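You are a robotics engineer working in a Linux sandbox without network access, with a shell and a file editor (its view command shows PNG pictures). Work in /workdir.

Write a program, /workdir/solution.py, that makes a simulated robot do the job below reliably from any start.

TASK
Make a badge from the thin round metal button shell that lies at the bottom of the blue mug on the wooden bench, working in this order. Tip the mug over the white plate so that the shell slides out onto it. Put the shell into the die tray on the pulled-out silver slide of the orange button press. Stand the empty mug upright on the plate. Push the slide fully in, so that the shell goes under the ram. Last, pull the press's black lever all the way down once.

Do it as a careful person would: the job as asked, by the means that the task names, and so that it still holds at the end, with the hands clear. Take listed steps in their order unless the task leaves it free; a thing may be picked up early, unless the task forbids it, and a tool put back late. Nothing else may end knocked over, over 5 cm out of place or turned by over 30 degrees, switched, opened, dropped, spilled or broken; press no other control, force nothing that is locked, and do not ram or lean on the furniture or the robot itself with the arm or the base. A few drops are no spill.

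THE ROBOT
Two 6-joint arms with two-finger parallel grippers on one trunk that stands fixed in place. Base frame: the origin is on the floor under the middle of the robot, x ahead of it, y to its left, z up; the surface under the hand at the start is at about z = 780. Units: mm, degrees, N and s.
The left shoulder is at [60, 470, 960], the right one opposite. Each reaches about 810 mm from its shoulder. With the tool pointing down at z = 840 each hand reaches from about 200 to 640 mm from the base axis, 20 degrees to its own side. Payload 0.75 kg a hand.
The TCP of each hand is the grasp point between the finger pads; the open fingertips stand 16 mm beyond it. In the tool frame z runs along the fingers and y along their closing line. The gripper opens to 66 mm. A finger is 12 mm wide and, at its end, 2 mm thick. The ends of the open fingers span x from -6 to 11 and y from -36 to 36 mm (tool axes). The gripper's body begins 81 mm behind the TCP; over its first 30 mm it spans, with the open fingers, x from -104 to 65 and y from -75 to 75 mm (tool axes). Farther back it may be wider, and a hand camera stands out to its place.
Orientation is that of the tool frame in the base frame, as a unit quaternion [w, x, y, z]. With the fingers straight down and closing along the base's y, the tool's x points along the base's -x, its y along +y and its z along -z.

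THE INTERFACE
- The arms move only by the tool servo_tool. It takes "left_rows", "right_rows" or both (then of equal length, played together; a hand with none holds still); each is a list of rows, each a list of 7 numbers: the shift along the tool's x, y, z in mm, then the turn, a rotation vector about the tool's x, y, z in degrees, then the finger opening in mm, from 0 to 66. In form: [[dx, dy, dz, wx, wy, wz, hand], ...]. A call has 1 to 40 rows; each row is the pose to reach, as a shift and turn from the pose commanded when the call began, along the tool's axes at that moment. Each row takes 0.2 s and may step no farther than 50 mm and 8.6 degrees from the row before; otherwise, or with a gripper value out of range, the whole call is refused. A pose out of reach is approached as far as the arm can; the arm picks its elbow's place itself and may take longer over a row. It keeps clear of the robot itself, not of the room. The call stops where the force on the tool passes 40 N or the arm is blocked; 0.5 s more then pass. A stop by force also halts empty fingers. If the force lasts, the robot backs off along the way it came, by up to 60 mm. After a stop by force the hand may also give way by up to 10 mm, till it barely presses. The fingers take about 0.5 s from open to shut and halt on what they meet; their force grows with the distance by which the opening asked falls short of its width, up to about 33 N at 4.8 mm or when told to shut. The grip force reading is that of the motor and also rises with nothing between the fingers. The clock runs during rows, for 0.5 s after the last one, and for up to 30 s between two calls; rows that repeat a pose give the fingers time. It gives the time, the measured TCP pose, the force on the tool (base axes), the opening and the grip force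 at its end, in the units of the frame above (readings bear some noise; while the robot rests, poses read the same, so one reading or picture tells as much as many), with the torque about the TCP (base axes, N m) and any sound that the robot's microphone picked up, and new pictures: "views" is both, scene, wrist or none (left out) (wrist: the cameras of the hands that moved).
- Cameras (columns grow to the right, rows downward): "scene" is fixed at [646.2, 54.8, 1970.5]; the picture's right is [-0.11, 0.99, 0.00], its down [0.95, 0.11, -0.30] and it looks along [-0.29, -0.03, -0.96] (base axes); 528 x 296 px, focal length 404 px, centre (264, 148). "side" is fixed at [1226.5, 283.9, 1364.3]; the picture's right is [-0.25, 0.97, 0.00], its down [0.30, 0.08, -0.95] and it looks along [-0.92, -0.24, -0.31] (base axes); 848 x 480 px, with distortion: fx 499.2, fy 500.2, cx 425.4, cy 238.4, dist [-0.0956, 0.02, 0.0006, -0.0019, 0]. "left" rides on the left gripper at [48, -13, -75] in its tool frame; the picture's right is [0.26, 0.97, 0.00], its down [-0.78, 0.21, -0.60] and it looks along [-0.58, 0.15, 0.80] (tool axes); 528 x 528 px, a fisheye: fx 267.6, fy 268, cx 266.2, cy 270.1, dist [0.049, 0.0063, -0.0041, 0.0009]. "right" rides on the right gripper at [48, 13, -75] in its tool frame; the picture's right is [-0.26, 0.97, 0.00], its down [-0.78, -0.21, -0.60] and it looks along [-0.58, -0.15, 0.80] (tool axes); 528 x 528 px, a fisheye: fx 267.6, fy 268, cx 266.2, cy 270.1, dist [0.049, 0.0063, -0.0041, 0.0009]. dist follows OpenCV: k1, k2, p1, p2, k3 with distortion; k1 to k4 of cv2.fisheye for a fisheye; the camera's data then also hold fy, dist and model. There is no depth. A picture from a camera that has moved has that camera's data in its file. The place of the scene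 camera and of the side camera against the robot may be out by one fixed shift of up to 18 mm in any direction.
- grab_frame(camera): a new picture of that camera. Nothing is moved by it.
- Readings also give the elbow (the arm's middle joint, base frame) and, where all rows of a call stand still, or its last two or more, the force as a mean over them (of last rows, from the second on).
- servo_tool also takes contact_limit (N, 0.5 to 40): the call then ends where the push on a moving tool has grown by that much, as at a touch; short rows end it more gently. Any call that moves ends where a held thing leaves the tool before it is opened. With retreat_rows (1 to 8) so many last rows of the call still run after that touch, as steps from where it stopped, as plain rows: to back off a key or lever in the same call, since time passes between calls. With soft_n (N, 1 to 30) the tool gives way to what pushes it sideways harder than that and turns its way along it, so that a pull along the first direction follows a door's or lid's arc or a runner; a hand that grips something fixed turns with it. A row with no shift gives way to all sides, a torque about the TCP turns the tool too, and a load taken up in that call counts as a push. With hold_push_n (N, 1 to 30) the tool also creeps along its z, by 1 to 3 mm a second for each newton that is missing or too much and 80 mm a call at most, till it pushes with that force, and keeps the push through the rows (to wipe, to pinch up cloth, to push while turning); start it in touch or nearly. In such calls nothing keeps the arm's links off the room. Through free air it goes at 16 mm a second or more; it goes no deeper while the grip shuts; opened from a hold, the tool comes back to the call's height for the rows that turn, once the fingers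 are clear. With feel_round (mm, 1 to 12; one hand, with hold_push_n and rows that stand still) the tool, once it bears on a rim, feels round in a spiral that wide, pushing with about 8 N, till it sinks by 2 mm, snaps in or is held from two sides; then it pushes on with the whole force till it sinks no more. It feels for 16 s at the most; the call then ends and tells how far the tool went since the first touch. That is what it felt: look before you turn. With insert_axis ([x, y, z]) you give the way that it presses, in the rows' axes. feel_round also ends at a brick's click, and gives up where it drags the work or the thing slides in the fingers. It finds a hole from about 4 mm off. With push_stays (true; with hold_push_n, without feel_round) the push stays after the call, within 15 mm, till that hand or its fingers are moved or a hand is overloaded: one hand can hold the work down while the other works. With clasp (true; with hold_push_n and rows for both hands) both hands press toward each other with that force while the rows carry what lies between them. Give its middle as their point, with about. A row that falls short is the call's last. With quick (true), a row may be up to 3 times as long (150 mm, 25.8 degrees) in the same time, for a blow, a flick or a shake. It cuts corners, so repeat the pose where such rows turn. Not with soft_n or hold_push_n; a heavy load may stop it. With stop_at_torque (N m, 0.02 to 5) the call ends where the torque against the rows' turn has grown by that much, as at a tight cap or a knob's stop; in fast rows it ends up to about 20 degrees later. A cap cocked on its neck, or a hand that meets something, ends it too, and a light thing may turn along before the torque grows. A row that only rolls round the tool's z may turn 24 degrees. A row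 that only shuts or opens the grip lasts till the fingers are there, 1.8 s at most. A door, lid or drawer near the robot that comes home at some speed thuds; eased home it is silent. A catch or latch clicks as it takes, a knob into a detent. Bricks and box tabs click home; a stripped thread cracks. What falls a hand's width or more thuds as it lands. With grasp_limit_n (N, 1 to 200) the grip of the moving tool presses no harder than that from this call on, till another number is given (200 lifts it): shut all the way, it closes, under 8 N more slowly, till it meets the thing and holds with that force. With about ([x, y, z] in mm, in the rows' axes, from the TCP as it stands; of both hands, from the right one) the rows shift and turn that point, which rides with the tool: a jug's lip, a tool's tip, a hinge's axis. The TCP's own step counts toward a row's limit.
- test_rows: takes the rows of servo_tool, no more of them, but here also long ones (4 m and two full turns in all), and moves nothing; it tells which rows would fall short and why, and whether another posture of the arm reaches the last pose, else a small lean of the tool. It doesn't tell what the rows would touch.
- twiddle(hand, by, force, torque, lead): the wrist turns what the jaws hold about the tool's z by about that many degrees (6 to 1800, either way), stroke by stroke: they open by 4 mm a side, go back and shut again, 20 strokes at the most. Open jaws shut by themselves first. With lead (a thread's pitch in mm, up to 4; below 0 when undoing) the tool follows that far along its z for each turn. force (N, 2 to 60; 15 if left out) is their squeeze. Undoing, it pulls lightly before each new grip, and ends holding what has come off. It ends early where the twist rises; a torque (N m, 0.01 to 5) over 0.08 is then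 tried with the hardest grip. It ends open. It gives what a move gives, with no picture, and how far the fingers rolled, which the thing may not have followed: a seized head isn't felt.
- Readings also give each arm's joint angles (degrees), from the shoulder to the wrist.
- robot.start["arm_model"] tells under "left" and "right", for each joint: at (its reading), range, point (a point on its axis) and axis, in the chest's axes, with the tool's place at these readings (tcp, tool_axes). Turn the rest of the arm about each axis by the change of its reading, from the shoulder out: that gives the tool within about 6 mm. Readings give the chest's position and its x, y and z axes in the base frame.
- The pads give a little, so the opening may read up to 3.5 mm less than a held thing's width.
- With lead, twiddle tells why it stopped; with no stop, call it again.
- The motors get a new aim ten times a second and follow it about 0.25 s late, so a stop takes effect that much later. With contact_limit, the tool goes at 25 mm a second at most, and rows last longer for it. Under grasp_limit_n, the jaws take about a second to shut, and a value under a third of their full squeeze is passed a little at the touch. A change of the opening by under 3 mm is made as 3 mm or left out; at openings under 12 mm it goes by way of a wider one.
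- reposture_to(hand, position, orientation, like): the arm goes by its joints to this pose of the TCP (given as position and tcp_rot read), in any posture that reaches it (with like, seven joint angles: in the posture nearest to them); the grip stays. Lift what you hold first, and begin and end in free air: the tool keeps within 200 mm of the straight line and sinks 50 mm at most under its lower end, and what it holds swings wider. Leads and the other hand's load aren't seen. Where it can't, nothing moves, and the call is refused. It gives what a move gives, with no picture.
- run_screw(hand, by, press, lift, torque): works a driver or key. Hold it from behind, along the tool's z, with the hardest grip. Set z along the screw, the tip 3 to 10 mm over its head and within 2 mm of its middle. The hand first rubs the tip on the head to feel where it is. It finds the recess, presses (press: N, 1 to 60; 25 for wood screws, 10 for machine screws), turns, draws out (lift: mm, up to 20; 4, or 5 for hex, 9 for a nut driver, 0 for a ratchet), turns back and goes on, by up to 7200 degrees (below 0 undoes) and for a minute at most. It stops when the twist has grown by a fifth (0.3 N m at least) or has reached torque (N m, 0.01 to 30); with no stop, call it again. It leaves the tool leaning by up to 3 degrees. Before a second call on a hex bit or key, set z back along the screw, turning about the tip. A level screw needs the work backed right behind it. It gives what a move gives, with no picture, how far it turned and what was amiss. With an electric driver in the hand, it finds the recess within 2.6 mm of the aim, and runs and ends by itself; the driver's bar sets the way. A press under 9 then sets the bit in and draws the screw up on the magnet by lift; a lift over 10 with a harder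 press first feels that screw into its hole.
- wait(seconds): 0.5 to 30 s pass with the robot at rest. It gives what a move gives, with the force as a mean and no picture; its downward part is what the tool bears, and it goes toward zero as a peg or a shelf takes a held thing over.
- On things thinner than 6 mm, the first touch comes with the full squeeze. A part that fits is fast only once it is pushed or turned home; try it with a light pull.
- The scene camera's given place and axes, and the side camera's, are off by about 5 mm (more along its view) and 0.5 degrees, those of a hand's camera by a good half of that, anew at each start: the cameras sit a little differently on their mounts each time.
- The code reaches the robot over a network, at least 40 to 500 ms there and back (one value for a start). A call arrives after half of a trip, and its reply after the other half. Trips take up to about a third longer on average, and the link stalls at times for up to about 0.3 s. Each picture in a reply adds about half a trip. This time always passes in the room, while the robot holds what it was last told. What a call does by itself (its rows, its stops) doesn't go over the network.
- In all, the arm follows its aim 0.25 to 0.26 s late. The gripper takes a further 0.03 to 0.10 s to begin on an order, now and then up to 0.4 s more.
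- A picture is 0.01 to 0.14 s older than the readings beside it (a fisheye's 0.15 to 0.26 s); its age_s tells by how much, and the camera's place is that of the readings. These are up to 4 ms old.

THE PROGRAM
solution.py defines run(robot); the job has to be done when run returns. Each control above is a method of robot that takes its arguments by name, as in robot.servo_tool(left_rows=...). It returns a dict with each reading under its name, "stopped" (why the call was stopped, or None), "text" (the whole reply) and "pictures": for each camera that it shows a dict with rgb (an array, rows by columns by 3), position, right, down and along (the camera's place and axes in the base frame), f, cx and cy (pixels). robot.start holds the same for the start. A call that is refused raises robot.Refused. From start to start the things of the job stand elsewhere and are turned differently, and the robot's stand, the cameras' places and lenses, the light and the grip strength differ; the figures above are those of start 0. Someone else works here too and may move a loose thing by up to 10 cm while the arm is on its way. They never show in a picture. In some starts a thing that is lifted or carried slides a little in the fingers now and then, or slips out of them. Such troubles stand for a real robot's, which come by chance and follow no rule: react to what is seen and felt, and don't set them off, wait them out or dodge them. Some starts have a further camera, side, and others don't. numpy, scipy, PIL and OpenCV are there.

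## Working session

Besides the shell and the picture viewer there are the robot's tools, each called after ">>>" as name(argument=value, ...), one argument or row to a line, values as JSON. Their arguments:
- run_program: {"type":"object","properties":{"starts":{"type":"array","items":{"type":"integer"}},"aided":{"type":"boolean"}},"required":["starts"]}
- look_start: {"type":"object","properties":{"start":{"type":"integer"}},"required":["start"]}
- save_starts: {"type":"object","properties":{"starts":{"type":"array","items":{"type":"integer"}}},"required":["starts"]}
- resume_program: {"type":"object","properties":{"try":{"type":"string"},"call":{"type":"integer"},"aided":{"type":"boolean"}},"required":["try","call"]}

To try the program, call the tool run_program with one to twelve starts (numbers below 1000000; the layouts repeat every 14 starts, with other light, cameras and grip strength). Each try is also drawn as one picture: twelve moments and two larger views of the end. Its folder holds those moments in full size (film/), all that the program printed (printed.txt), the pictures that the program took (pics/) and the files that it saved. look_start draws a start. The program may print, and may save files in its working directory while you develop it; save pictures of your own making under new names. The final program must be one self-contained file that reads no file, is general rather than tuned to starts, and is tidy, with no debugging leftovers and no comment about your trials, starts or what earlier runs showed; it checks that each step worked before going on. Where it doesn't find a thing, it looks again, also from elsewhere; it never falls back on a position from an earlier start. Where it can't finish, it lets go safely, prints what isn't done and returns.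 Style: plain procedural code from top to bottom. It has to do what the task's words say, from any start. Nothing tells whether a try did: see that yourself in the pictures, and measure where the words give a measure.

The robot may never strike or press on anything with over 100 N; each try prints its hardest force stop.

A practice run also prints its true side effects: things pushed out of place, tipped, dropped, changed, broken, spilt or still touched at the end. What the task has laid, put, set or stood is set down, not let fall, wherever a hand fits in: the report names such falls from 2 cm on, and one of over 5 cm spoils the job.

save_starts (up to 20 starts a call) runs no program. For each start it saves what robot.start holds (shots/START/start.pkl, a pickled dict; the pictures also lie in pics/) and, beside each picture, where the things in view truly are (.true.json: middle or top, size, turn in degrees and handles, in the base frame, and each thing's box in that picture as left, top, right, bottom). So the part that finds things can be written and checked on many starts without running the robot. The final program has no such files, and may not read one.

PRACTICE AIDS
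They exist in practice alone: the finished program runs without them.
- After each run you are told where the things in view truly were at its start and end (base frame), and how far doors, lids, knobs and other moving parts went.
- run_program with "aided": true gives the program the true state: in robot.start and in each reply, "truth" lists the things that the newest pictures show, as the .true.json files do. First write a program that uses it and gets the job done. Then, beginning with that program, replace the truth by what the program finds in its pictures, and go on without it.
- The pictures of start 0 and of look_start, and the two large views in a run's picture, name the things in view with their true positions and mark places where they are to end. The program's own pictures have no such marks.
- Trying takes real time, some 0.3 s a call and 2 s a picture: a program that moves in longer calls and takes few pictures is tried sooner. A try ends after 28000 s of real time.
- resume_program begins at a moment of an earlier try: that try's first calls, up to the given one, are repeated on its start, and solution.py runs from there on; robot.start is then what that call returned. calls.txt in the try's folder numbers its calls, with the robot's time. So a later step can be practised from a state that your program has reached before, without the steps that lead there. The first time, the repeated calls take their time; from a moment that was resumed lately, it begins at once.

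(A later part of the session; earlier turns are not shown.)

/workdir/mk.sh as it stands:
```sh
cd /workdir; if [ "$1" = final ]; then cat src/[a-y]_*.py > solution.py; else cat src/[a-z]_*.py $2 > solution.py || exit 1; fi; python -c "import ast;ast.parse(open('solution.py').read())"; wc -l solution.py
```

```bash
cd /workdir && sh mk.sh final && sed -n 1,620p solution.py
```

```text
1206 solution.py
"""Make a badge: tip the shell out of the mug onto the plate, put it into the press's die tray,
stand the mug on the plate, push the slide in and pull the lever.

A pose is a pair (position in mm, rotation matrix). The arms' readings are some degrees off, so
every thing is measured with the camera of the hand that works on it, shortly before it is touched.
"""
from functools import partial

import cv2
import numpy as np
from scipy.interpolate import CubicSpline
from scipy.ndimage import map_coordinates
from scipy.optimize import least_squares
from scipy.spatial.transform import Rotation

BENCH = 780.0
UP = np.array([0.0, 0.0, 1.0])


# ---------------------------------------------------------------- poses

def turn(vector):
    return Rotation.from_rotvec(np.radians(vector)).as_matrix()


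def turn_vector(R):
    return np.degrees(Rotation.from_matrix(R).as_rotvec())


def unit(v):
    return v / (np.linalg.norm(v, axis=-1, keepdims=True) + 1e-12)


def heading(v):
    return np.degrees(np.arctan2(v[1], v[0]))


def angle(a, b):
    return np.degrees(np.arccos(np.clip(unit(a) @ unit(b), -1, 1)))


def aim(azimuth, tilt, roll=0.0):
    """Tool axes with the fingers tilted from straight down toward an azimuth."""
    return turn([0, 0, azimuth]) @ turn([0, 180 - tilt, 0]) @ turn([0, 0, roll])


def compose(a, b):
    return a[0] + a[1] @ b[0], a[1] @ b[1]


def invert(a):
    return -a[1].T @ a[0], a[1].T


def shifted(pose, shift):
    return pose[0] + shift, pose[1]


def backed(pose, distance):
    return pose[0] - distance * pose[1][:, 2], pose[1]


def apart(a, b):
    """How far two poses differ, in mm, with a degree counted as 1.5 mm."""
    return np.linalg.norm(a[0] - b[0]) + 1.5 * np.linalg.norm(turn_vector(a[1] @ b[1].T))


def levelled(pose):
    """A pose with its z as it is and its x turned toward the base's x."""
    return pose[0], Rotation.align_vectors([pose[1][:, 2]], [UP])[0].as_matrix()


def on_bench(p, height=0.0, yaw=0.0):
    return np.array([p[0], p[1], BENCH + height]), turn([0, 0, yaw])


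def tool_pose(reply, hand):
    return np.array(reply[hand + '_position'], float), Rotation.from_quat(np.roll(reply[hand + '_tcp_rot'], -1)).as_matrix()


# ---------------------------------------------------------------- cameras

def camera_pose(pic):
    U, _, Vt = np.linalg.svd(np.column_stack([pic['right'], pic['down'], pic['along']]))
    return np.array(pic['position'], float), U @ Vt


def to_pixels(pic, Q):
    """Pixels of points that are given in the camera's axes."""
    k = pic.get('dist')
    if pic.get('model') == 'fisheye':
        r = np.hypot(Q[..., 0], Q[..., 1]) + 1e-9
        t = np.arctan2(r, Q[..., 2])
        s = t * (1 + k[0] * t**2 + k[1] * t**4 + k[2] * t**6 + k[3] * t**8) / r
        x, y = Q[..., 0] * s, Q[..., 1] * s
        x = np.where(t < 1.5, x, 9)
    else:
        depth = np.maximum(Q[..., 2], 1)
        x, y = Q[..., 0] / depth, Q[..., 1] / depth
        if k is not None:
            r2 = x * x + y * y
            s = 1 + k[0] * r2 + k[1] * r2**2 + k[4] * r2**3
            x, y = x * s + 2 * k[2] * x * y + k[3] * (r2 + 2 * x * x), y * s + k[2] * (r2 + 2 * y * y) + 2 * k[3] * x * y
    return np.stack([pic['f'] * x + pic['cx'], pic.get('fy', pic['f']) * y + pic['cy']], axis=-1)


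BLUE, NAVY, ORANGE, RED, ROSE, DARK, PALE = range(7)


def make_view(pic):
    """A picture with its camera's pose, its colour planes and a mask of where things can show."""
    r, g, b = cv2.GaussianBlur(pic['rgb'].astype(np.float32), (0, 0), 0.8).transpose(2, 0, 1) + 12
    blue = (b - r) / (b + r)
    planes = np.array([blue, (np.sqrt(b) - 1.5 * np.sqrt(r)) / 12, -blue, 1.5 * (r - g) / (r + g), (r - 0.6 * g) / 150,
                       -np.sqrt(r) / 12, np.sqrt(b) / 12])
    free = np.zeros(r.shape, np.uint8)
    free[3:-3, 3:-3] = 1
    if pic.get('model') == 'fisheye':
        rows, columns = np.indices(r.shape)
        free[np.hypot(columns - pic['cx'], rows - pic['cy']) > 1.12 * pic['f']] = 0
    return dict(pic, eye=camera_pose(pic), planes=planes, free=free)


def sample(view, plane, uv):
    return map_coordinates(view['planes'], [np.broadcast_to(plane, uv.shape[:-1]), uv[..., 1], uv[..., 0]], order=1, mode='nearest')


def in_sight(view, uv):
    rows, columns = view['free'].shape
    return view['free'][np.clip(uv[..., 1], 0, rows - 1).astype(int), np.clip(uv[..., 0], 0, columns - 1).astype(int)] > 0


# ---------------------------------------------------------------- outlines
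# An outline is (points, tangents, planes): at each point its colour plane falls toward the outside.

def stroke(points, plane, spacing):
    """The outline along a chain of points."""
    points = np.asarray(points, float)
    run = np.r_[0, np.cumsum(np.linalg.norm(np.diff(points, axis=0), axis=1))]
    at = np.linspace(0, run[-1], 2 * max(1, round(run[-1] / spacing)) + 1)[1::2]
    i = np.searchsorted(run, at) - 1
    T = unit(points[i + 1] - points[i])
    return points[i] + T * (at - run[i])[:, None], T, np.full(len(at), plane)


def join(outlines):
    return tuple(np.concatenate(column) for column in zip(*outlines))


def ring(radius, z, start=0.0, end=2 * np.pi, n=49):
    a = np.linspace(start, end, n)
    return np.column_stack([radius * np.cos(a), radius * np.sin(a), np.full(n, float(z))])


def block(x0, x1, half_width, z0, z1):
    return np.array([[x, y, z] for x in (x0, x1) for y in (-half_width, half_width) for z in (z0, z1)], float)


def rod(a, b, radius):
    along = unit(np.subtract(b, a))
    across = ring(radius, 0, n=25)[:, :2] @ [np.cross(along, UP), UP]
    return np.vstack([a + across, b + across])


def silhouettes(parts, eye):
    """The outline of convex parts (corners, plane, spacing), each of which hides those after it."""
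    outlines, covers = [], []
    for corners, plane, spacing in parts:
        z = unit(corners.mean(0) - eye)
        x = unit(np.cross(z, [0.3, 0.5, 0.1]))
        axes = np.column_stack([x, np.cross(z, x), z])
        Q = (corners - eye) @ axes
        order = cv2.convexHull((1000 * Q[:, :2] / np.maximum(Q[:, 2:], 1)).astype(np.float32), returnPoints=False)[:, 0]
        loop = corners[np.r_[order, order[0]]]
        if spacing:
            P, T, K = stroke(loop, plane, spacing)
            clear = np.ones(len(P), bool)
            for normals in covers:
                clear &= ((P - eye) @ normals.T).min(1) < -1.5
            outlines.append((P[clear], T[clear], K[clear]))
        covers.append(unit(np.cross(loop[:-1] - eye, loop[1:] - eye)))
    return join(outlines)


# ---------------------------------------------------------------- the things' shapes, as seen from an eye
# Mug: origin under its foot, x toward the handle. Plate: origin under its middle. Shell: origin in its middle.
# Press: origin on the floor of the pulled-out die tray, x the way the slide goes in.

MUG_RADIUS, MUG_FOOT, MUG_HEIGHT = 39.0, 35.4, 95.0
MUG_HANDLE = CubicSpline(range(8), [[41.3, 0, 16.3], [55.2, 0, 23.5], [65.2, 0, 36.1], [71.2, 0, 49.1],
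                                    [71.7, 0, 60.8], [66.9, 0, 71.9], [57.3, 0, 79.9], [46.8, 0, 79.7]])
PLATE_RADIUS, PLATE_HEIGHT, PLATE_FLOOR = 134.0, 24.0, 6.0
SHELL_RADIUS, SHELL_HEIGHT = 28.0, 7.0
TRAY_HEIGHT, SLIDE_TRAVEL = 27.0, 100.0
SLIDE_BAR = np.array([-63.0, 0.0, 4.0])
LEVER_BAR, LEVER_PIVOT = np.array([48.0, 0.0, 298.0]), np.array([170.0, 0.0, 153.0])


def mug_shape(eye):
    middle = np.arctan2(eye[1], eye[0])
    half = np.arccos(min(0.95, MUG_RADIUS / np.hypot(eye[0], eye[1])))
    low, high = ring(37.7, 8, middle - half, middle + half, 2), ring(39.1, 92, middle - half, middle + half, 2)
    outlines = [stroke(ring(MUG_FOOT, 1, middle + 0.85 * half, middle - 0.85 * half), BLUE, 4), stroke([low[0], high[0]], NAVY, 5),
                stroke(ring(38.7, 94.3, middle - half, middle + half), NAVY, 5), stroke([high[1], low[1]], NAVY, 5)]
    if eye[2] > MUG_HEIGHT + 20:
        outlines.append(stroke(ring(MUG_RADIUS, 94, middle - half, middle + half - 2 * np.pi), BLUE, 5))
    u = np.linspace(0.5, 6.7, 22)
    P, T = MUG_HANDLE(u), unit(MUG_HANDLE(u, 1))
    outward, across = np.cross([0, 1.0, 0], T), unit(np.cross(T, P - eye))
    a, b = 3.9 * (across * outward).sum(1), 6.9 * across[:, 1]
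    side = (3.9 * a[:, None] * outward + np.outer(6.9 * b, [0, 1, 0])) / np.hypot(a, b)[:, None]
    P, T = np.vstack([P + side, P - side]), np.vstack([T, -T])
    ray = P[:, None] + unit(P - eye)[:, None] * np.linspace(-150, 150, 61)[:, None]
    clear = ~((np.hypot(ray[..., 0], ray[..., 1]) < MUG_RADIUS + 2) & (np.abs(ray[..., 2] - MUG_HEIGHT / 2) < MUG_HEIGHT / 2 + 2)).any(1)
    return join(outlines + [(P[clear], T[clear], np.full(clear.sum(), NAVY))])


def filled_mug_shape(eye):
    """From high above, the shell shows red behind the near half of the rim."""
    middle = np.arctan2(eye[1], eye[0])
    return join([mug_shape(eye), stroke(ring(MUG_RADIUS - 6, MUG_HEIGHT, middle + 1.5, middle - 1.5), RED, 2)])


def plate_shape(eye):
    return stroke(ring(PLATE_RADIUS, PLATE_HEIGHT, 2 * np.pi, 0, 97), PALE, 8)


def shell_shape(eye):
    return silhouettes([(np.vstack([ring(SHELL_RADIUS - 0.3, z * SHELL_HEIGHT / 2) for z in (-1, 1)]), RED, 2.5)], eye)


def shell_face_shape(eye):
    """In the tray, whose walls mirror it, only the shell's top has a clear edge."""
    return stroke(ring(SHELL_RADIUS, SHELL_HEIGHT / 2, 2 * np.pi, 0), ROSE, 2.5)


def press_shape(eye, pushed=0.0):
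    slid = np.array([pushed, 0, 0])
    loop = np.array([[-38, -29.7, 4], [-57, -29.7, 4], [-61.3, -28, 4], [-63, -23.7, 4]]) + slid
    loop = np.vstack([loop, loop[::-1] * [1, -1, 1]])
    outlines = [silhouettes([
        (rod(LEVER_BAR - [0, 44, 0], LEVER_BAR + [0, 44, 0], 9.5), DARK, 5),
        (block(74.6, 74.6, 24.1, 97, 140.5), ORANGE, 4),
        (block(74.6, 193, 24.1, 97, 140.5), ORANGE, 0),
        (np.vstack([ring(26, 38), ring(26, 62)]) + [100, 0, 0], PALE, 0),
        (block(-37, 37, 37, 9.5, 9.5) + slid, PALE, 3),
        (block(160, 193, 24.1, -9.5, 97), ORANGE, 0),
        *[(rod(a, b, 4.5), DARK, 0) for a, b in zip(loop, loop[1:])],
        (block(-50.5, 193, 65.4, -22.5, -9.5), ORANGE, 8)], eye)]
    for a, b in (loop[:2], loop[3:5], loop[6:]):
        side = 4.5 * unit(np.cross(b - a, a - eye))
        for chain in ([a + side, b + side], [b - side, a - side]):
            inner = np.linalg.norm(chain[0] + chain[1] - 2 * loop.mean(0)) < np.linalg.norm(a + b - 2 * loop.mean(0))
            outlines.append(stroke(chain, BLUE if inner else DARK, 3))
    return join(outlines)


# ---------------------------------------------------------------- fitting outlines to pictures

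def outline_pixels(view, Q, T):
    """Pixels and outward normals of an outline that is given in the camera's axes."""
    uv = to_pixels(view, Q)
    t = unit(to_pixels(view, Q + 0.2 * T) - uv)
    return uv, np.stack([t[..., 1], -t[..., 0]], axis=-1)


def find_edges(view, planes, uv, normals, reach):
    """Offset and size of the steepest fall along each normal."""
    s = np.arange(-reach - 1, reach + 1.01, 0.5)
    values = sample(view, planes[:, None], uv[:, None] + normals[:, None] * s[:, None])
    fall, s = values[:, :-4] - values[:, 4:], s[2:-2]
    k = np.clip(np.argmax(fall * np.exp(-0.5 * (s / reach)**2), axis=1), 1, len(s) - 2)
    a, b, c = (fall[np.arange(len(uv)), k + i] for i in (-1, 0, 1))
    return s[k] + 0.25 * np.clip((a - c) / np.minimum(a - 2 * b + c, -1e-9), -2, 2), b


def fit(view, shape, guess, spread, reaches, pivot=None):
    """The pose near a guess at which a shape lies on the picture's edges, and the share of it that does.
    spread is the expected error: three shifts, and three turns about the pivot."""
    pivot = guess[0] if pivot is None else pivot
    to_camera = invert(view['eye'])
    x, spread = np.zeros(6), np.array(spread, float)

    def posed(y):
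        E = turn(y[3:])
        return pivot + E @ (guess[0] - pivot + y[:3]), E @ guess[1]

    for reach in (*reaches, None):
        p, R = compose(to_camera, posed(x))
        P, T, K = shape(-R.T @ p)
        uv, normals = outline_pixels(view, P @ R.T + p, T @ R.T)
        offset, size = find_edges(view, K, uv, normals, reach or 3)
        seen = in_sight(view, uv)
        good = seen & (size > 0.05)
        if good.sum() < 10:
            return guess, 0.0
        if reach is None:
            return posed(x), (good & (np.abs(offset) < 1.5)).sum() / max(seen.sum(), 0.4 * len(uv))
        P, edges, normals = P[good], (uv + normals * offset[:, None])[good], normals[good]

        def misfit(y):
            p, R = compose(to_camera, posed(y))
            d = ((to_pixels(view, P @ R.T + p) - edges) * normals).sum(1) / max(0.5, reach / 5)
            return np.r_[np.sign(d) * np.sqrt(np.log1p(d * d)), y / spread]

        x = least_squares(misfit, x, x_scale=spread, max_nfev=15).x


def contrast(view, shape, pose, shifts, width):
    """How well a shape stands out when it is moved from a pose by each of the shifts."""
    p, R = compose(invert(view['eye']), pose)
    P, T, K = shape(-R.T @ p)
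    uv, normals = outline_pixels(view, P @ R.T + p + (shifts @ view['eye'][1])[:, None], T @ R.T)
    fall = sample(view, K, uv - width * normals) - sample(view, K, uv + width * normals)
    seen = in_sight(view, uv)
    return (np.clip(fall, -0.3, 0.3) * seen).sum(1) / np.maximum(seen.sum(1), 0.7 * len(P)) / 0.3


def best_first(rated):
    return sorted(rated, key=lambda entry: -entry[1])


def level_grid(n):
    return np.array([[x, y, 0.0] for x in range(-n, n + 1) for y in range(-n, n + 1)])


def search(view, shape, guess, radius, slack, yaws):
    """The poses within a radius of a guess, at its height, where a shape stands out; each with how well, the best first.
    slack is how many mm its edges may be off."""
    scale = view['f'] / np.linalg.norm(guess[0] - view['eye'][0])
    width = max(2.5, slack * scale)
    step = 0.8 * width / scale
    tile, rough = step * level_grid(4), []
    for middle in 9 * step * level_grid(int(radius / step / 9 + 0.5)):
        if np.linalg.norm(middle) < radius + 6 * step:
            scores = contrast(view, shape, (guess[0] + middle, guess[1]), tile, width)
            rough.append((guess[0] + middle + tile[scores.argmax()], scores.max()))
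    tile, found = step / 2 * level_grid(3), []
    for p, _ in best_first(rough)[:8]:
        turned = [guess[1] @ turn([0, 0, yaw]) for yaw in yaws]
        scores = np.array([contrast(view, shape, (p, R), tile, width) for R in turned])
        i, k = np.unravel_index(scores.argmax(), scores.shape)
        found.append(((p + tile[k], turned[i]), scores.max()))
    return best_first(found)


def finger_shape(gap):
    outlines = []
    for side in (-1, 1):
        chains = ([[-17.55, 4.3, -29.4], [-1.35, 0, 15.6], [7.8, 0, 15.6]], [[7.8, 3, 15.6], [12.9, 13.7, -9.4]])
        outlines += [stroke(((np.array(chain) + [0, gap / 2, 0]) * [1, side, 1])[::side], DARK, 2.5) for chain in chains]
    return join(outlines)


def camera_mount(reply, hand):
    """The pose of a hand's camera on its tool, measured from the fingers in its picture."""
    view, tool = make_view(reply['pictures'][hand]), tool_pose(reply, hand)
    fingers = finger_shape(reply[hand + '_finger_gap'])
    grid = np.arange(-15, 15.1, 1.5)
    shifts = np.array(np.meshgrid(grid, grid, grid)).reshape(3, -1).T
    best = shifts[contrast(view, lambda eye: fingers, tool, shifts, 3).argmax()]
    seen, match = fit(view, lambda eye: fingers, (tool[0] + best, tool[1]), [5, 5, 5, 0.25, 0.25, 0.25], (6, 3, 2), view['eye'][0])
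    return compose(invert(seen if match > 0.5 else tool), view['eye'])


def hand_view(reply, hand, tool, mount):
    """A hand's picture from the measured mount, with the fingers and the gripper's body masked out."""
    view = make_view(reply['pictures'][hand])
    view.update(eye=compose(tool, mount), tool=tool)
    finger = np.array([[-36, 8, -80], [-1.35, 0, 15.6], [7.8, 0, 15.6], [7.8, 3, 15.6], [15, 18, -20], [27, 27, -32], [30, 50, -55], [0, 60, -80]])
    finger[:, 1] += reply[hand + '_finger_gap'] / 2
    body = np.array([[-50, -90, -57], [-50, 90, -57], [-50, 90, -130], [-50, -90, -130]])
    for corners in (finger, finger * [1, -1, 1], body):
        edge = np.linspace(corners, np.roll(corners, -1, 0), 8, axis=1).reshape(-1, 3)
        uv = to_pixels(view, (edge - mount[0]) @ mount[1]).round().astype(np.int32)
        cv2.fillPoly(view['free'], [uv], 0)
        cv2.polylines(view['free'], [uv], True, 0, 7)
    return view


# ---------------------------------------------------------------- moving the arms
# Each joint stands off its motor's reading by an offset, which is learned from the hand's pictures.
# Each motor trails its command by a lead that depends on the way it turns, which is learned from
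# the readings. An arm's 'q' and 'pose' have the offsets in them; its 'motors' and 'command' don't.

JOINTS, SHOULDER, ELBOW = [0, 1, 3, 4, 5, 6], 1, 2
FIRST_LEADS = np.array([[-0.2, -1.7, -0.55, -0.4, -0.35, -0.5], [0.2, 0.3, 0.55, 0.4, 0.35, 0.5]])
WORKING_POSTURE = np.array([0.0, 22, 98, 0, 60, 0])


class Unfinished(Exception):
    """A step can't be done."""


class Slipped(Unfinished):
    """A hand has lost what it held."""


def make_arm(robot, hand):
    start = robot.start
    model = {key: np.array(value, float) for key, value in start['arm_model'][hand].items()}
    arm = dict(robot=robot, hand=hand, model=model, limits=model['range'][JOINTS].T, leads=FIRST_LEADS,
               chest=(np.array(start['chest position'], float), np.array(start['chest axes'], float).T),
               offsets=np.zeros(6), sightings=[], mount=camera_mount(start, hand), scene_shift=np.zeros(3),
               rest=tool_pose(start, hand), command=tool_pose(start, hand), grip=start[hand + '_finger_gap'], held=None)
    arm['limits'][:, ELBOW] = 16, 172
    arm['shoulder'] = arm['chest'][0] + arm['chest'][1] @ model['point'][SHOULDER]
    take_readings(arm, start)
    return arm


def forward(arm, q):
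    """The tool's pose at joint angles q, and how it changes with them."""
    model, frame, lines = arm['model'], arm['chest'], []
    for j, reading in zip(JOINTS, q):
        point, axis = model['point'][j], unit(model['axis'][j])
        lines.append((frame[0] + frame[1] @ point, frame[1] @ axis))
        E = turn(axis * (reading - model['at'][j]))
        frame = compose(frame, (point - E @ point, E))
    p, R = compose(frame, (model['tcp'], Rotation.from_matrix(model['tool_axes'].T).as_matrix()))
    points, axes = np.array(lines).transpose(1, 0, 2)
    return (p, R), np.vstack([np.radians(np.cross(axes, p - points)).T, 3 * axes.T])


def inverse(arm, q, pose):
    """The joint angles near q for a pose, and by how many mm they miss it."""
    for _ in range(40):
        (p, R), J = forward(arm, q)
        error = np.r_[pose[0] - p, 3 * turn_vector(pose[1] @ R.T)]
        if np.linalg.norm(error) < 0.02:
            break
        step = np.linalg.solve(J.T @ J + 0.003 * np.eye(6), J.T @ error)
        q = q + step * min(1, 12 / np.abs(step).max())
        q[:3] = np.clip(q, *arm['limits'])[:3]
    return q, np.linalg.norm(error)


def posture(arm, pose, bend=None):
    """The joint angles for a pose with the wrist bent down (1) or up (-1), and their strain:
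    how far they fall short of the pose, or come too near a limit or a straight wrist."""
    q, short = inverse(arm, arm['q'], pose)
    if q[4] * (bend or arm['q'][4]) < 0:
        q, short = inverse(arm, q * [1, 1, 1, 1, -1, 1] + [0, 0, 0, 180, 0, 180], pose)
    q = (q + 180) % 360 - 180
    motors = q - arm['offsets']
    room = min((motors - arm['limits'][0]).min(), (arm['limits'][1] - motors).min(), abs(motors[4]) - 8)
    return q, short + max(0, 8 - room)


def take_readings(arm, reply):
    hand = arm['hand']
    arm['motors'] = inverse(arm, np.array(reply[hand + '_joint angles'], float)[JOINTS], tool_pose(reply, hand))[0]
    arm['q'] = arm['motors'] + arm['offsets']
    arm['pose'], arm['gap'] = forward(arm, arm['q'])[0], reply[hand + '_finger_gap']


def calibrate(arm, thing, height):
    """Learn the offsets from a thing just seen, which stands level so high over the bench. Gives its pose anew.
    Sightings of a thing that has stayed in place have to agree with each other, too.
    In the working posture the offsets turn the tool by some degrees, but shift it by only some mm."""
    def placed(sighting, offsets):
        return compose(forward(arm, sighting[0] + offsets)[0], sighting[1])

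    def misfit(offsets):
        parts = [(forward(arm, WORKING_POSTURE + offsets)[0][0] - forward(arm, WORKING_POSTURE)[0][0]) / 5, offsets / [3, 2, 2, 5, 3, 4]]
        for z, group in arm['sightings']:
            poses = [placed(sighting, offsets) for sighting in group]
            table = np.array([[*p / 2, *np.degrees(R[:2, 2]) / 1.5, *np.degrees(R[:2, 0]) / 2] for p, R in poses])
            due = table.mean(0)
            due[2:5] = z / 2, 0, 0
            parts.append((table - due).ravel())
        return np.concatenate(parts)

    if not arm['sightings'] or apart(thing, placed(arm['sightings'][-1][1][-1], arm['offsets'])) > 35:
        arm['sightings'].append((BENCH + height, []))
    latest = arm['motors'], compose(invert(arm['pose']), thing)
    arm['sightings'][-1][1].append(latest)
    arm['offsets'] = least_squares(misfit, arm['offsets'], loss='soft_l1', f_scale=2).x
    arm['q'] = arm['motors'] + arm['offsets']
    arm['pose'] = forward(arm, arm['q'])[0]
    return placed(latest, arm['offsets'])


def between(a, b, step, swing=6.0):
    """Poses on the straight way from a to b."""
    w = turn_vector(a[1].T @ b[1])
    n = int(max(1, np.ceil(np.linalg.norm(b[0] - a[0]) / step), np.ceil(np.linalg.norm(w) / swing)))
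    return [(a[0] + (b[0] - a[0]) * k / n, a[1] @ turn(w * k / n)) for k in range(1, n + 1)]


def resting_command(arm, reply, commands):
    """The pose that stays commanded after a call: its last, or after a stop the one as far as the tool got."""
    measured = tool_pose(reply, arm['hand'])
    if "on the row's line" in (reply['stopped'] or ''):
        way = unit(commands[-1][0] - arm['command'][0])
        nearest = min(commands, key=lambda pose: abs((measured[0] - pose[0]) @ way))
        return shifted(nearest, way * ((measured[0] - nearest[0]) @ way))
    return measured if reply['stopped'] else commands[-1]


def send(arm, commands, picture=False, **options):
    """Play commanded poses. Gives the last reply."""
    commands = [pose for a, b in zip([arm['command']] + commands, commands) for pose in between(a, b, 45, 8)]
    while True:
        part, commands = commands[:40], commands[40:]
        steps = [compose(invert(arm['command']), pose) for pose in part]
        rows = [[*p.tolist(), *turn_vector(R).tolist(), float(arm['grip'])] for p, R in steps]
        reply = arm['robot'].servo_tool(**{arm['hand'] + '_rows': rows}, views='wrist' if picture else 'none', **options)
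        arm['command'] = resting_command(arm, reply, part)
        take_readings(arm, reply)
        if arm['held'] and arm['gap'] < 4:
            arm['held'] = None
            raise Slipped(f"the {arm['hand']} hand lost its hold")
        if reply['stopped'] or not commands:
            return reply


def present_lead(arm):
    return inverse(arm, arm['motors'], arm['command'])[0] - arm['motors']


def follow(arm, poses, touching=False, **options):
    """Lead the tool through poses. Gives why it was stopped, if it was."""
    q, lead = arm['q'], present_lead(arm)
    way, commands = np.zeros(6), []
    for pose in poses:
        ahead = inverse(arm, q, pose)[0]
        way = np.where(np.abs(ahead - q) > 0.04, np.sign(ahead - q), way)
        q, lead = ahead, np.where(way > 0, arm['leads'][1], np.where(way < 0, arm['leads'][0], lead))
        commands.append(forward(arm, np.clip(q - arm['offsets'] + lead, *arm['limits']))[0])
    stopped = send(arm, commands + commands[-1:], **options)['stopped']
    if not stopped and not touching:
        lead = np.clip(present_lead(arm), FIRST_LEADS[0] - 2.5, FIRST_LEADS[1] + 1.5)
        down, up = arm['leads']
        arm['leads'] = np.array([np.where(way < 0, lead, np.minimum(down, lead)), np.where(way > 0, lead, np.maximum(up, lead))])
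    return stopped


def way_to(arm, pose, step):
    """Poses on the straight way to a pose, turned so that the joints go evenly."""
    p, q, goal = arm['pose'][0], arm['q'], posture(arm, pose)[0]
    n = int(max(1, np.ceil(np.linalg.norm(pose[0] - p) / step), np.ceil(np.abs(goal - q).max() / 7)))
    return [(p + (pose[0] - p) * k / n, forward(arm, q + (goal - q) * k / n)[0][1]) for k in range(1, n)] + [pose]


def inch(arm, pose):
    """Go a short way toward a pose with the shoulder and the elbow taking turns, first the one that lifts the hand:
    in a stretched arm, the friction of both together reads like a collision. Tells whether it got there."""
    goal = inverse(arm, arm['q'], way_to(arm, pose, 30)[0])[0]
    for resting in ((ELBOW, SHOULDER) if goal[SHOULDER] < arm['q'][SHOULDER] else (SHOULDER, ELBOW)):
        relax(arm)
        end = np.where(np.arange(6) == resting, arm['q'], goal)
        if follow(arm, [forward(arm, q)[0] for q in np.linspace(arm['q'], end, 9)[1:]]):
            return False
    return True


def move(arm, pose, step=30.0, within=12.0):
    """Go straight to a pose through free air, till the readings are within so many mm of it."""
    stops = 0
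    for _ in range(4):
        if follow(arm, way_to(arm, pose, step)):
            set_grip(arm, arm['grip'])
            stops += 1
            if not (inch(arm, pose) if arm['q'][ELBOW] < 90 else stops < 2):
                raise Unfinished(f"something is in the {arm['hand']} arm's way")
        if apart(arm['pose'], pose) < within:
            return
        step = min(step, 15)
    if apart(arm['pose'], pose) > within + 20:
        raise Unfinished(f"the {arm['hand']} arm can't get to where it has to")


def travel(arm, pose, bend):
    """Go to a pose high over the bench, and bend the wrist to the given side on the way."""
    if arm['q'][4] * bend < 0:
        motors = posture(arm, pose, bend)[0] - arm['offsets']
        p, R = forward(arm, motors)[0]
        rotation, like = np.roll(Rotation.from_matrix(R).as_quat(), 1), np.insert(motors, 2, 0)
        reply = arm['robot'].reposture_to(hand=arm['hand'], position=p.tolist(), orientation=rotation.tolist(), like=like.tolist())
        arm['command'] = resting_command(arm, reply, [(p, R)])
        take_readings(arm, reply)
    else:
        move(arm, pose, 40)


def lower(arm, pose, depth, lag=5.0):
    """Go down to a pose and on below it, by depth at the most, till something holds the hand back by lag."""
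    for below in np.arange(4, depth + 1, 4):
        goal = shifted(pose, -below * UP)
        if follow(arm, between(arm['pose'], goal, 3), touching=True) or arm['pose'][0][2] - goal[0][2] > lag:
            break


def relax(arm):
    """Command the pose that the tool is in, so that no joint strains either way."""
    send(arm, [forward(arm, arm['motors'] + arm['leads'].mean(0))[0]])


def set_grip(arm, opening, **options):
    arm['grip'] = opening
    send(arm, [arm['command']] * 2, **options)


def look(arm):
    reply = send(arm, [arm['command']], picture=True)
    return hand_view(reply, arm['hand'], arm['pose'], arm['mount'])


def strain(arm, poses, bend):
    return max(posture(arm, pose, bend)[1] for pose in poses)


# ---------------------------------------------------------------- finding things

BENCH_MIDDLE, LEFT_MIDDLE, ALL_ROUND = (520.0, 0.0), (460.0, 260.0), range(0, 360, 12)


def scene_view(arm):
    """A new picture of the scene camera, placed so that it agrees with this arm."""
```

```bash
cd /workdir && cat src/g_find.py; sed -n 1,230p src/h_job.py
```

```text
# ---------------------------------------------------------------- finding things

BENCH_MIDDLE, LEFT_MIDDLE, ALL_ROUND = (520.0, 0.0), (460.0, 260.0), range(0, 360, 12)


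def scene_view(arm):
    """A new picture of the scene camera, placed so that it agrees with this arm."""
    view = make_view(arm['robot'].grab_frame(camera='scene')['pictures']['scene'])
    return dict(view, eye=shifted(view['eye'], arm['scene_shift']))


def spot_all(scene, shape, guess, radius, slack, yaws=(0,)):
    """The poses that a thing may have in the scene camera's picture; each with how well it shows, the best first."""
    rated = []
    for pose, score in search(scene, shape, guess, radius, slack, yaws):
        pose, match = fit(scene, shape, pose, [8, 8, 0.5, 0.2, 0.2, 3], (3, 2))
        rated.append((pose, (score + match) / 2))
    return best_first(rated)


def spot(scene, shape, guess, radius, slack, yaws=(0,)):
    """Where a thing most likely is in the scene camera's picture, and whether it shows well there."""
    pose, rating = spot_all(scene, shape, guess, radius, slack, yaws)[0]
    return pose, rating > 0.5


def align_scene(arm, shape, pose):
    """Make the scene camera agree with an arm on where a thing is."""
    seen, sure = spot(scene_view(arm), shape, pose, 30, 4)
    if sure:
        arm['scene_shift'] = arm['scene_shift'] + pose[0] - seen[0]


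def spot_mug(scene, shape, ruled_out=()):
    """The likeliest place of the mug in the left arm's reach, away from those where it was sought in vain."""
    places = [pose for pose, _ in spot_all(scene, shape, on_bench(LEFT_MIDDLE), 360, 5, ALL_ROUND)]
    return min(places, key=lambda pose: sum(np.linalg.norm(pose[0] - p) < 70 for p in ruled_out))


def locate(view, shape, guess, slack, radius=130, yaws=(0,), enough=0.6):
    """A thing's pose in a hand's picture: close to a guess, or else within a radius of it."""
    for reach, turns in ((12, (0,)), (radius, yaws)):
        found = search(view, shape, guess, reach, slack, turns)[0][0]
        starts = [shifted(pose, shift) for pose in (guess, found) for shift in np.vstack([np.zeros(3), 6 * np.eye(3), -6 * np.eye(3)])]
        pose = best_first(fit(view, shape, start, [10, 10, 10, 4, 4, 4], (14, 8, 4, 2)) for start in starts)[0][0]
        pose, match = fit(view, shape, pose, [10, 10, 10, 4, 4, 4], (8, 4, 2))
        if match > enough and angle(pose[1][:, 2], guess[1][:, 2]) < 34:
            return pose
    return None


def hide(view, shape, pose):
    """Mask out what a held thing covers."""
    p, R = compose(invert(view['eye']), pose)
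    blot = cv2.convexHull(to_pixels(view, shape(-R.T @ p)[0] @ R.T + p).round().astype(np.int32))
    free = view['free'].copy()
    cv2.fillPoly(free, [blot], 0)
    cv2.polylines(free, [blot], True, 0, 9)
    return dict(view, free=free)


def bearing(arm, p):
    """The azimuth of a place from the arm's shoulder."""
    return heading(p - arm['shoulder'])


def watch_pose(arm, p, press):
    """A tool pose, clear of the press, from which a place shows in the free middle of the hand's picture."""
    azimuth = bearing(arm, p)
    for back in range(90, 300, 30):
        tcp = on_bench(p - turn([0, 0, azimuth]) @ [back, 0, 0], 190)[0]
        x, y, _ = press[1].T @ (tcp - press[0])
        for tilt in (20, 30, 40):
            q, short = posture(arm, (tcp, aim(azimuth, tilt)), 1)
            if (x < -110 or y > 200) and short < 1 and q[ELBOW] > 55:
                return tcp, aim(azimuth, tilt)
    return None


def seek(arm, shape, guess, slack, press, yaws=(0,), enough=0.6):
    """Look for a thing from above: where it is expected, then from places all round."""
    arm['grip'] = 0 if arm['held'] else 66
    for shift in ([0, 0, 0], [-70, 100, 0], [70, 100, 0], [70, -100, 0], [-70, -100, 0]):
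        pose = watch_pose(arm, guess[0] + shift, press)
        if pose:
            if arm['pose'][0][2] < BENCH + 120:
                move(arm, (on_bench(backed(arm['pose'], 30)[0], 160)[0], arm['pose'][1]))
            travel(arm, pose, 1)
            view = look(arm)
            if arm['held']:
                view = hide(view, shell_shape, compose(view['tool'], arm['held']))
            found = locate(view, shape, shifted(guess, shift), slack, 160, yaws, enough)
            if found:
                return found
    return None


# ---------------------------------------------------------------- the mug, in the left hand
# One finger goes through the handle's loop, at a slant that keeps its knuckle off the mug's wall,
# and the grip pinches the loop's outer bar. Rolling the hand then tips the mug.

MUG_GRIP = np.array([71.5, 0.0, 50.0]) - aim(-105, 62, -10) @ [3.2, 0, 0], aim(-105, 62, -10)
MUG_GAP, MUG_MATCH = 26, 0.66
POURING = np.array([[0, 80, 100, 115, 125], [55, 55, 46, 32, 26]])


def come_up_to_mug(left, mug):
    """Bring the fingers before the handle. Gives the mug's pose, or None if it isn't there any more."""
    left['grip'] = 50
    over = compose(mug, MUG_GRIP)
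    over = on_bench(backed(over, 60)[0], 190)[0], aim(heading(over[1][:, 2]), 80)
    if strain(left, [over, compose(mug, MUG_GRIP)], -1) > 8:
        raise Unfinished("the mug's handle is out of reach")
    travel(left, over, -1)
    for back in (100, 60):
        pose = backed(compose(mug, MUG_GRIP), back)
        if back == 60 or strain(left, [pose], -1) < 1:
            move(left, pose, 25, back / 15)
            seen = locate(look(left), mug_shape, mug, 5, 30, (-15, 0, 15), MUG_MATCH)
            if seen is None or np.linalg.norm(seen[0] - mug[0]) > 35:
                return None
            mug = calibrate(left, seen, 0)
    return mug


def take_mug(left, mug, press):
    """Find the mug, grasp it and lift it a little."""
    ruled_out = []
    for _ in range(6):
        seen = seek(left, mug_shape, mug, 5, press, ALL_ROUND, MUG_MATCH)
        if seen is None:
            ruled_out.append(mug[0])
            mug = spot_mug(scene_view(left), mug_shape, ruled_out)
            continue
        mug = calibrate(left, seen, 0)
        seen = come_up_to_mug(left, mug)
        if seen is None:
            continue
        mug, grip = seen, compose(seen, MUG_GRIP)
        left['grip'] = MUG_GAP
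        move(left, backed(grip, 27), 12, 2.5)
        follow(left, between(left['pose'], grip, 4), touching=True)
        set_grip(left, 0)
        if 5 < left['gap'] < 17:
            left['held'] = compose(invert(left['pose']), mug)
            left.setdefault('old_place', mug[0])
            move(left, shifted(left['pose'], 28 * UP), 6, 8)
            measure_mug(left)
            align_scene(left, mug_shape, compose(left['pose'], left['held']))
            return
        release_mug(left)
    raise Unfinished("can't find or grasp the mug")


def measure_mug(left):
    """See how the mug sits in the fingers: it sags and swings under its weight, and may slide."""
    view = look(left)
    starts = [compose(view['tool'], compose((np.zeros(3), turn([0, swing, roll])), left['held'])) for swing in (0, 10, -10) for roll in (0, 8)]
    pose, match = best_first(fit(view, mug_shape, start, [3, 3, 3, 5, 5, 5], (20, 12, 6, 3, 2), view['tool'][0]) for start in starts)[0]
    if match > 0.4:
        left['held'] = compose(invert(view['tool']), pose)


def release_mug(left):
    """Open, mostly with the outer finger, and draw the inner one out of the loop. Gives the pose that the mug should stand in."""
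    p, R = compose(left['pose'], left['held'] or invert(MUG_GRIP))
    left['held'], left['grip'] = None, MUG_GAP
    pose = compose(left['pose'], (np.array([0, 4.0, 0]), np.eye(3)))
    follow(left, between(left['pose'], pose, 2), touching=True)
    follow(left, between(left['pose'], backed(pose, 30), 4), touching=True)
    left['grip'] = 50
    move(left, backed(pose, 65), 12)
    return on_bench(p, np.clip(p[2] - BENCH, 0, PLATE_FLOOR), heading(R[:, 0]))


def standing_poses(left, p):
    """The tool poses in which the held mug lands and in which it stands on p. The fingers must slope
    down to it, to keep the hand off the plate; so a mug that has swung in the pinch lands on the edge
    of its foot, and is rolled upright over that edge."""
    up = left['held'][1][:, 2]
    swing = max(0, 26 - heading([-up[0], -up[2]]))
    righted = compose((np.zeros(3), turn([0, -swing, 0])), left['held'])
    poses = [compose((p, turn([0, 0, bearing(left, p) + 95 + more])), invert(righted)) for more in (30, 40, 20, 50, 10, 0)]
    standing = min(poses, key=lambda pose: strain(left, [pose], -1) // 1)
    hanging, upright = compose(standing, left['held']), compose(standing, righted)
    edge = min(ring(MUG_FOOT, 0), key=lambda point: hanging[1][2] @ point)
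    return shifted(standing, upright[0] - hanging[0] + (upright[1] - hanging[1]) @ edge), standing


def carry_mug(left, p):
    """Carry the mug to over a place, just high enough to clear the plate."""
    pose = shifted(standing_poses(left, p)[0], 48 * UP)
    if left['pose'][0][2] < pose[0][2] - 10:
        move(left, shifted(left['pose'], (pose[0][2] - left['pose'][0][2]) * UP), 10, 8)
    move(left, pose, 18, 8)


def find_plate(left, right, plate, press):
    """The middle of the plate's floor, from the scene camera or else from the right hand's."""
    seen, sure = spot(scene_view(left), plate_shape, on_bench(plate), 200, 10)
    if not sure:
        if left['held']:
            carry_mug(left, left['old_place'])
        seen = seek(right, plate_shape, on_bench(plate), 10, press)
        move(right, right['rest'])
        if seen is None:
            raise Unfinished("can't find the plate")
    return on_bench(seen[0], PLATE_FLOOR)[0]


def bring_over_plate(left, right, plate, press):
    """Carry the mug over the plate, wherever that is by now. Gives the middle of the plate's floor."""
    plate = find_plate(left, right, plate, press)
    for _ in range(4):
        carry_mug(left, plate)
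        measure_mug(left)
        before, plate = plate, find_plate(left, right, plate, press)
        if np.linalg.norm(plate - before) < 25:
            return plate
    raise Unfinished("the plate doesn't stay in place")


def pouring_place(left, right, plate):
    """The plate's middle, or a place beside it if one of the arms has to stretch for that."""
    too_far = [np.clip(np.linalg.norm((plate - arm['shoulder'])[:2]) - reach, 0, 30) for arm, reach in ((left, 660), (right, 695))]
    return plate + [0, too_far[0] - too_far[1], 0]


def pouring_pose(left, plate, azimuth, tilt, more=0.0):
    """The tool pose that has the mug tipped by tilt, with its lip low over a place on the plate."""
    sag = np.degrees(np.arctan2(-left['held'][1][1, 2], -left['held'][1][0, 2]))
    R = aim(azimuth, 76, tilt - sag)
    foot, axes = compose((np.zeros(3), R), left['held'])
    axis = axes[:, 2]
    mouth, low = foot + MUG_HEIGHT * axis, MUG_RADIUS * unit(axis * axis[2] - UP)
    p = plate - mouth - (low + 12 * unit(axis * [1, 1, 0])) * min(1, tilt / 80)
    p[2] = plate[2] + np.interp(tilt, *POURING) + more - min(mouth[2], foot[2]) - low[2]
    return p, R


def pour(left, plate, shake):
    """Tip the mug slowly over the plate, shake it if asked, and right it again."""
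    most = 160 if shake else 150
    azimuths = bearing(left, plate) + np.array([0, -10, 10, -20, 20, -30, 30])
    azimuth = min(azimuths, key=lambda a: strain(left, [pouring_pose(left, plate, a, t) for t in (0, 60, 105, most)], -1) // 1)
    move(left, pouring_pose(left, plate, azimuth, 0), 15, 8)
    for first, last, step in ((0, 85, 5), (85, 105, 2.5), (105, 125, 2), (125, most, 3)):
        poses = [pouring_pose(left, plate, azimuth, tilt) for tilt in np.linspace(first, last, round((last - first) / step) + 1)]
        follow(left, poses[1:])
        move(left, poses[-1], 10, 6)
        if last in (85, most):
            measure_mug(left)
    if shake:
        follow(left, [pouring_pose(left, plate, azimuth, most - 8 * k, 15 * k) for k in (1, 0) * 4], touching=True)
    move(left, pouring_pose(left, plate, azimuth, most, 45), 10)
    follow(left, [pouring_pose(left, plate, azimuth, tilt, 25 + 20 * tilt / most) for tilt in np.linspace(most, 0, 24)])
    measure_mug(left)


def set_mug_down(left, p):
    """Stand the mug on p and let go of it. Gives its pose, if it is seen."""
    landing, standing = standing_poses(left, p)
    move(left, shifted(landing, 20 * UP), 8, 4)
    follow(left, between(left['pose'], shifted(landing, 6 * UP), 3) + between(shifted(landing, 6 * UP), standing, 2), touching=True)
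    lower(left, standing, 32, 9)
    left['leads'] = (left['leads'] + FIRST_LEADS) / 2
    relax(left)
    mug = release_mug(left)
    mug = locate(look(left), mug_shape, mug, 5, 70, range(-60, 61, 15), MUG_MATCH)
    move(left, shifted(backed(left['pose'], 30), 20 * UP), 12)
    move(left, (on_bench(left['pose'][0], 170)[0], aim(heading(left['pose'][1][:, 2]), 75)))
    return mug


# ---------------------------------------------------------------- the shell, in the right hand

def shell_grip(shell, azimuth, tilt, clearance):
    """The tool pose with the fingertips on both sides of the shell, their lowest corners so far over its underside."""
    R = aim(azimuth, tilt)
    p = -R @ [5.0, 0, 15.6]
    p[2] = clearance - SHELL_HEIGHT / 2 - (R @ [7.8, 0, 15.6])[2]
    return compose(levelled(shell), (p, R))


def find_shell(right, near, press):
    """Look for the shell round a place, then wherever the scene camera suggests."""
    guess = on_bench(near, PLATE_FLOOR + SHELL_HEIGHT / 2)
    return (seek(right, shell_shape, guess, 4, press)
            or seek(right, shell_shape, spot(scene_view(right), shell_shape, guess, 400, 4)[0], 4, press))


def over_tray(shell, press):
    return np.abs(compose(invert(press), shell)[0][:2]).max() < 45


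def choose_shell_grip(right, shell, press):
    """The azimuth and tilt for the shell: as steep as the arm and the press allow; in the tray, along its diagonal."""
    def effort(grip):
        ahead = shifted(shell, 10 * turn([0, 0, grip[0]])[:, 0])
        return strain(right, [shell_grip(ahead, *grip, 0), shell_grip(shell, *grip, 45)], 1) // 1

    azimuths = [heading(press[1][:, 0]) + 45] if over_tray(shell, press) else bearing(right, shell[0]) + np.array([0, -15, 15, -30, 30])
    grip = min(((azimuth, tilt) for tilt in (36, 42, 48, 54, 60) for azimuth in azimuths), key=effort)
    if effort(grip) > 6:
        raise Unfinished('the shell is out of reach')
    return grip


def take_shell(right, shell, press):
    """Pinch the shell across its rim and lift it. Tells whether it came along."""
    azimuth, tilt = choose_shell_grip(right, shell, press)
    shape, looks = (shell_face_shape, [(50, 6)]) if over_tray(shell, press) else (shell_shape, [(50, 6), (16, 2.5)])
    right['grip'] = 66
    for clearance, within in looks:
        move(right, shell_grip(shell, azimuth, tilt, clearance), 20, within)
        shell = locate(look(right), shape, shell, 4, 25, enough=0.5)
        if shell is None:
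            return False
    move(right, shell_grip(shell, azimuth, tilt, 10), 5, 2)
    lower(right, shell_grip(shell, azimuth, tilt, 0), 8)
    set_grip(right, 0, grasp_limit_n=20)
    if not 49 < right['gap'] < 60:
        set_grip(right, 66)
        return False
    right['held'] = compose(invert(shell_grip(shell, azimuth, tilt, 0)), shell)
```

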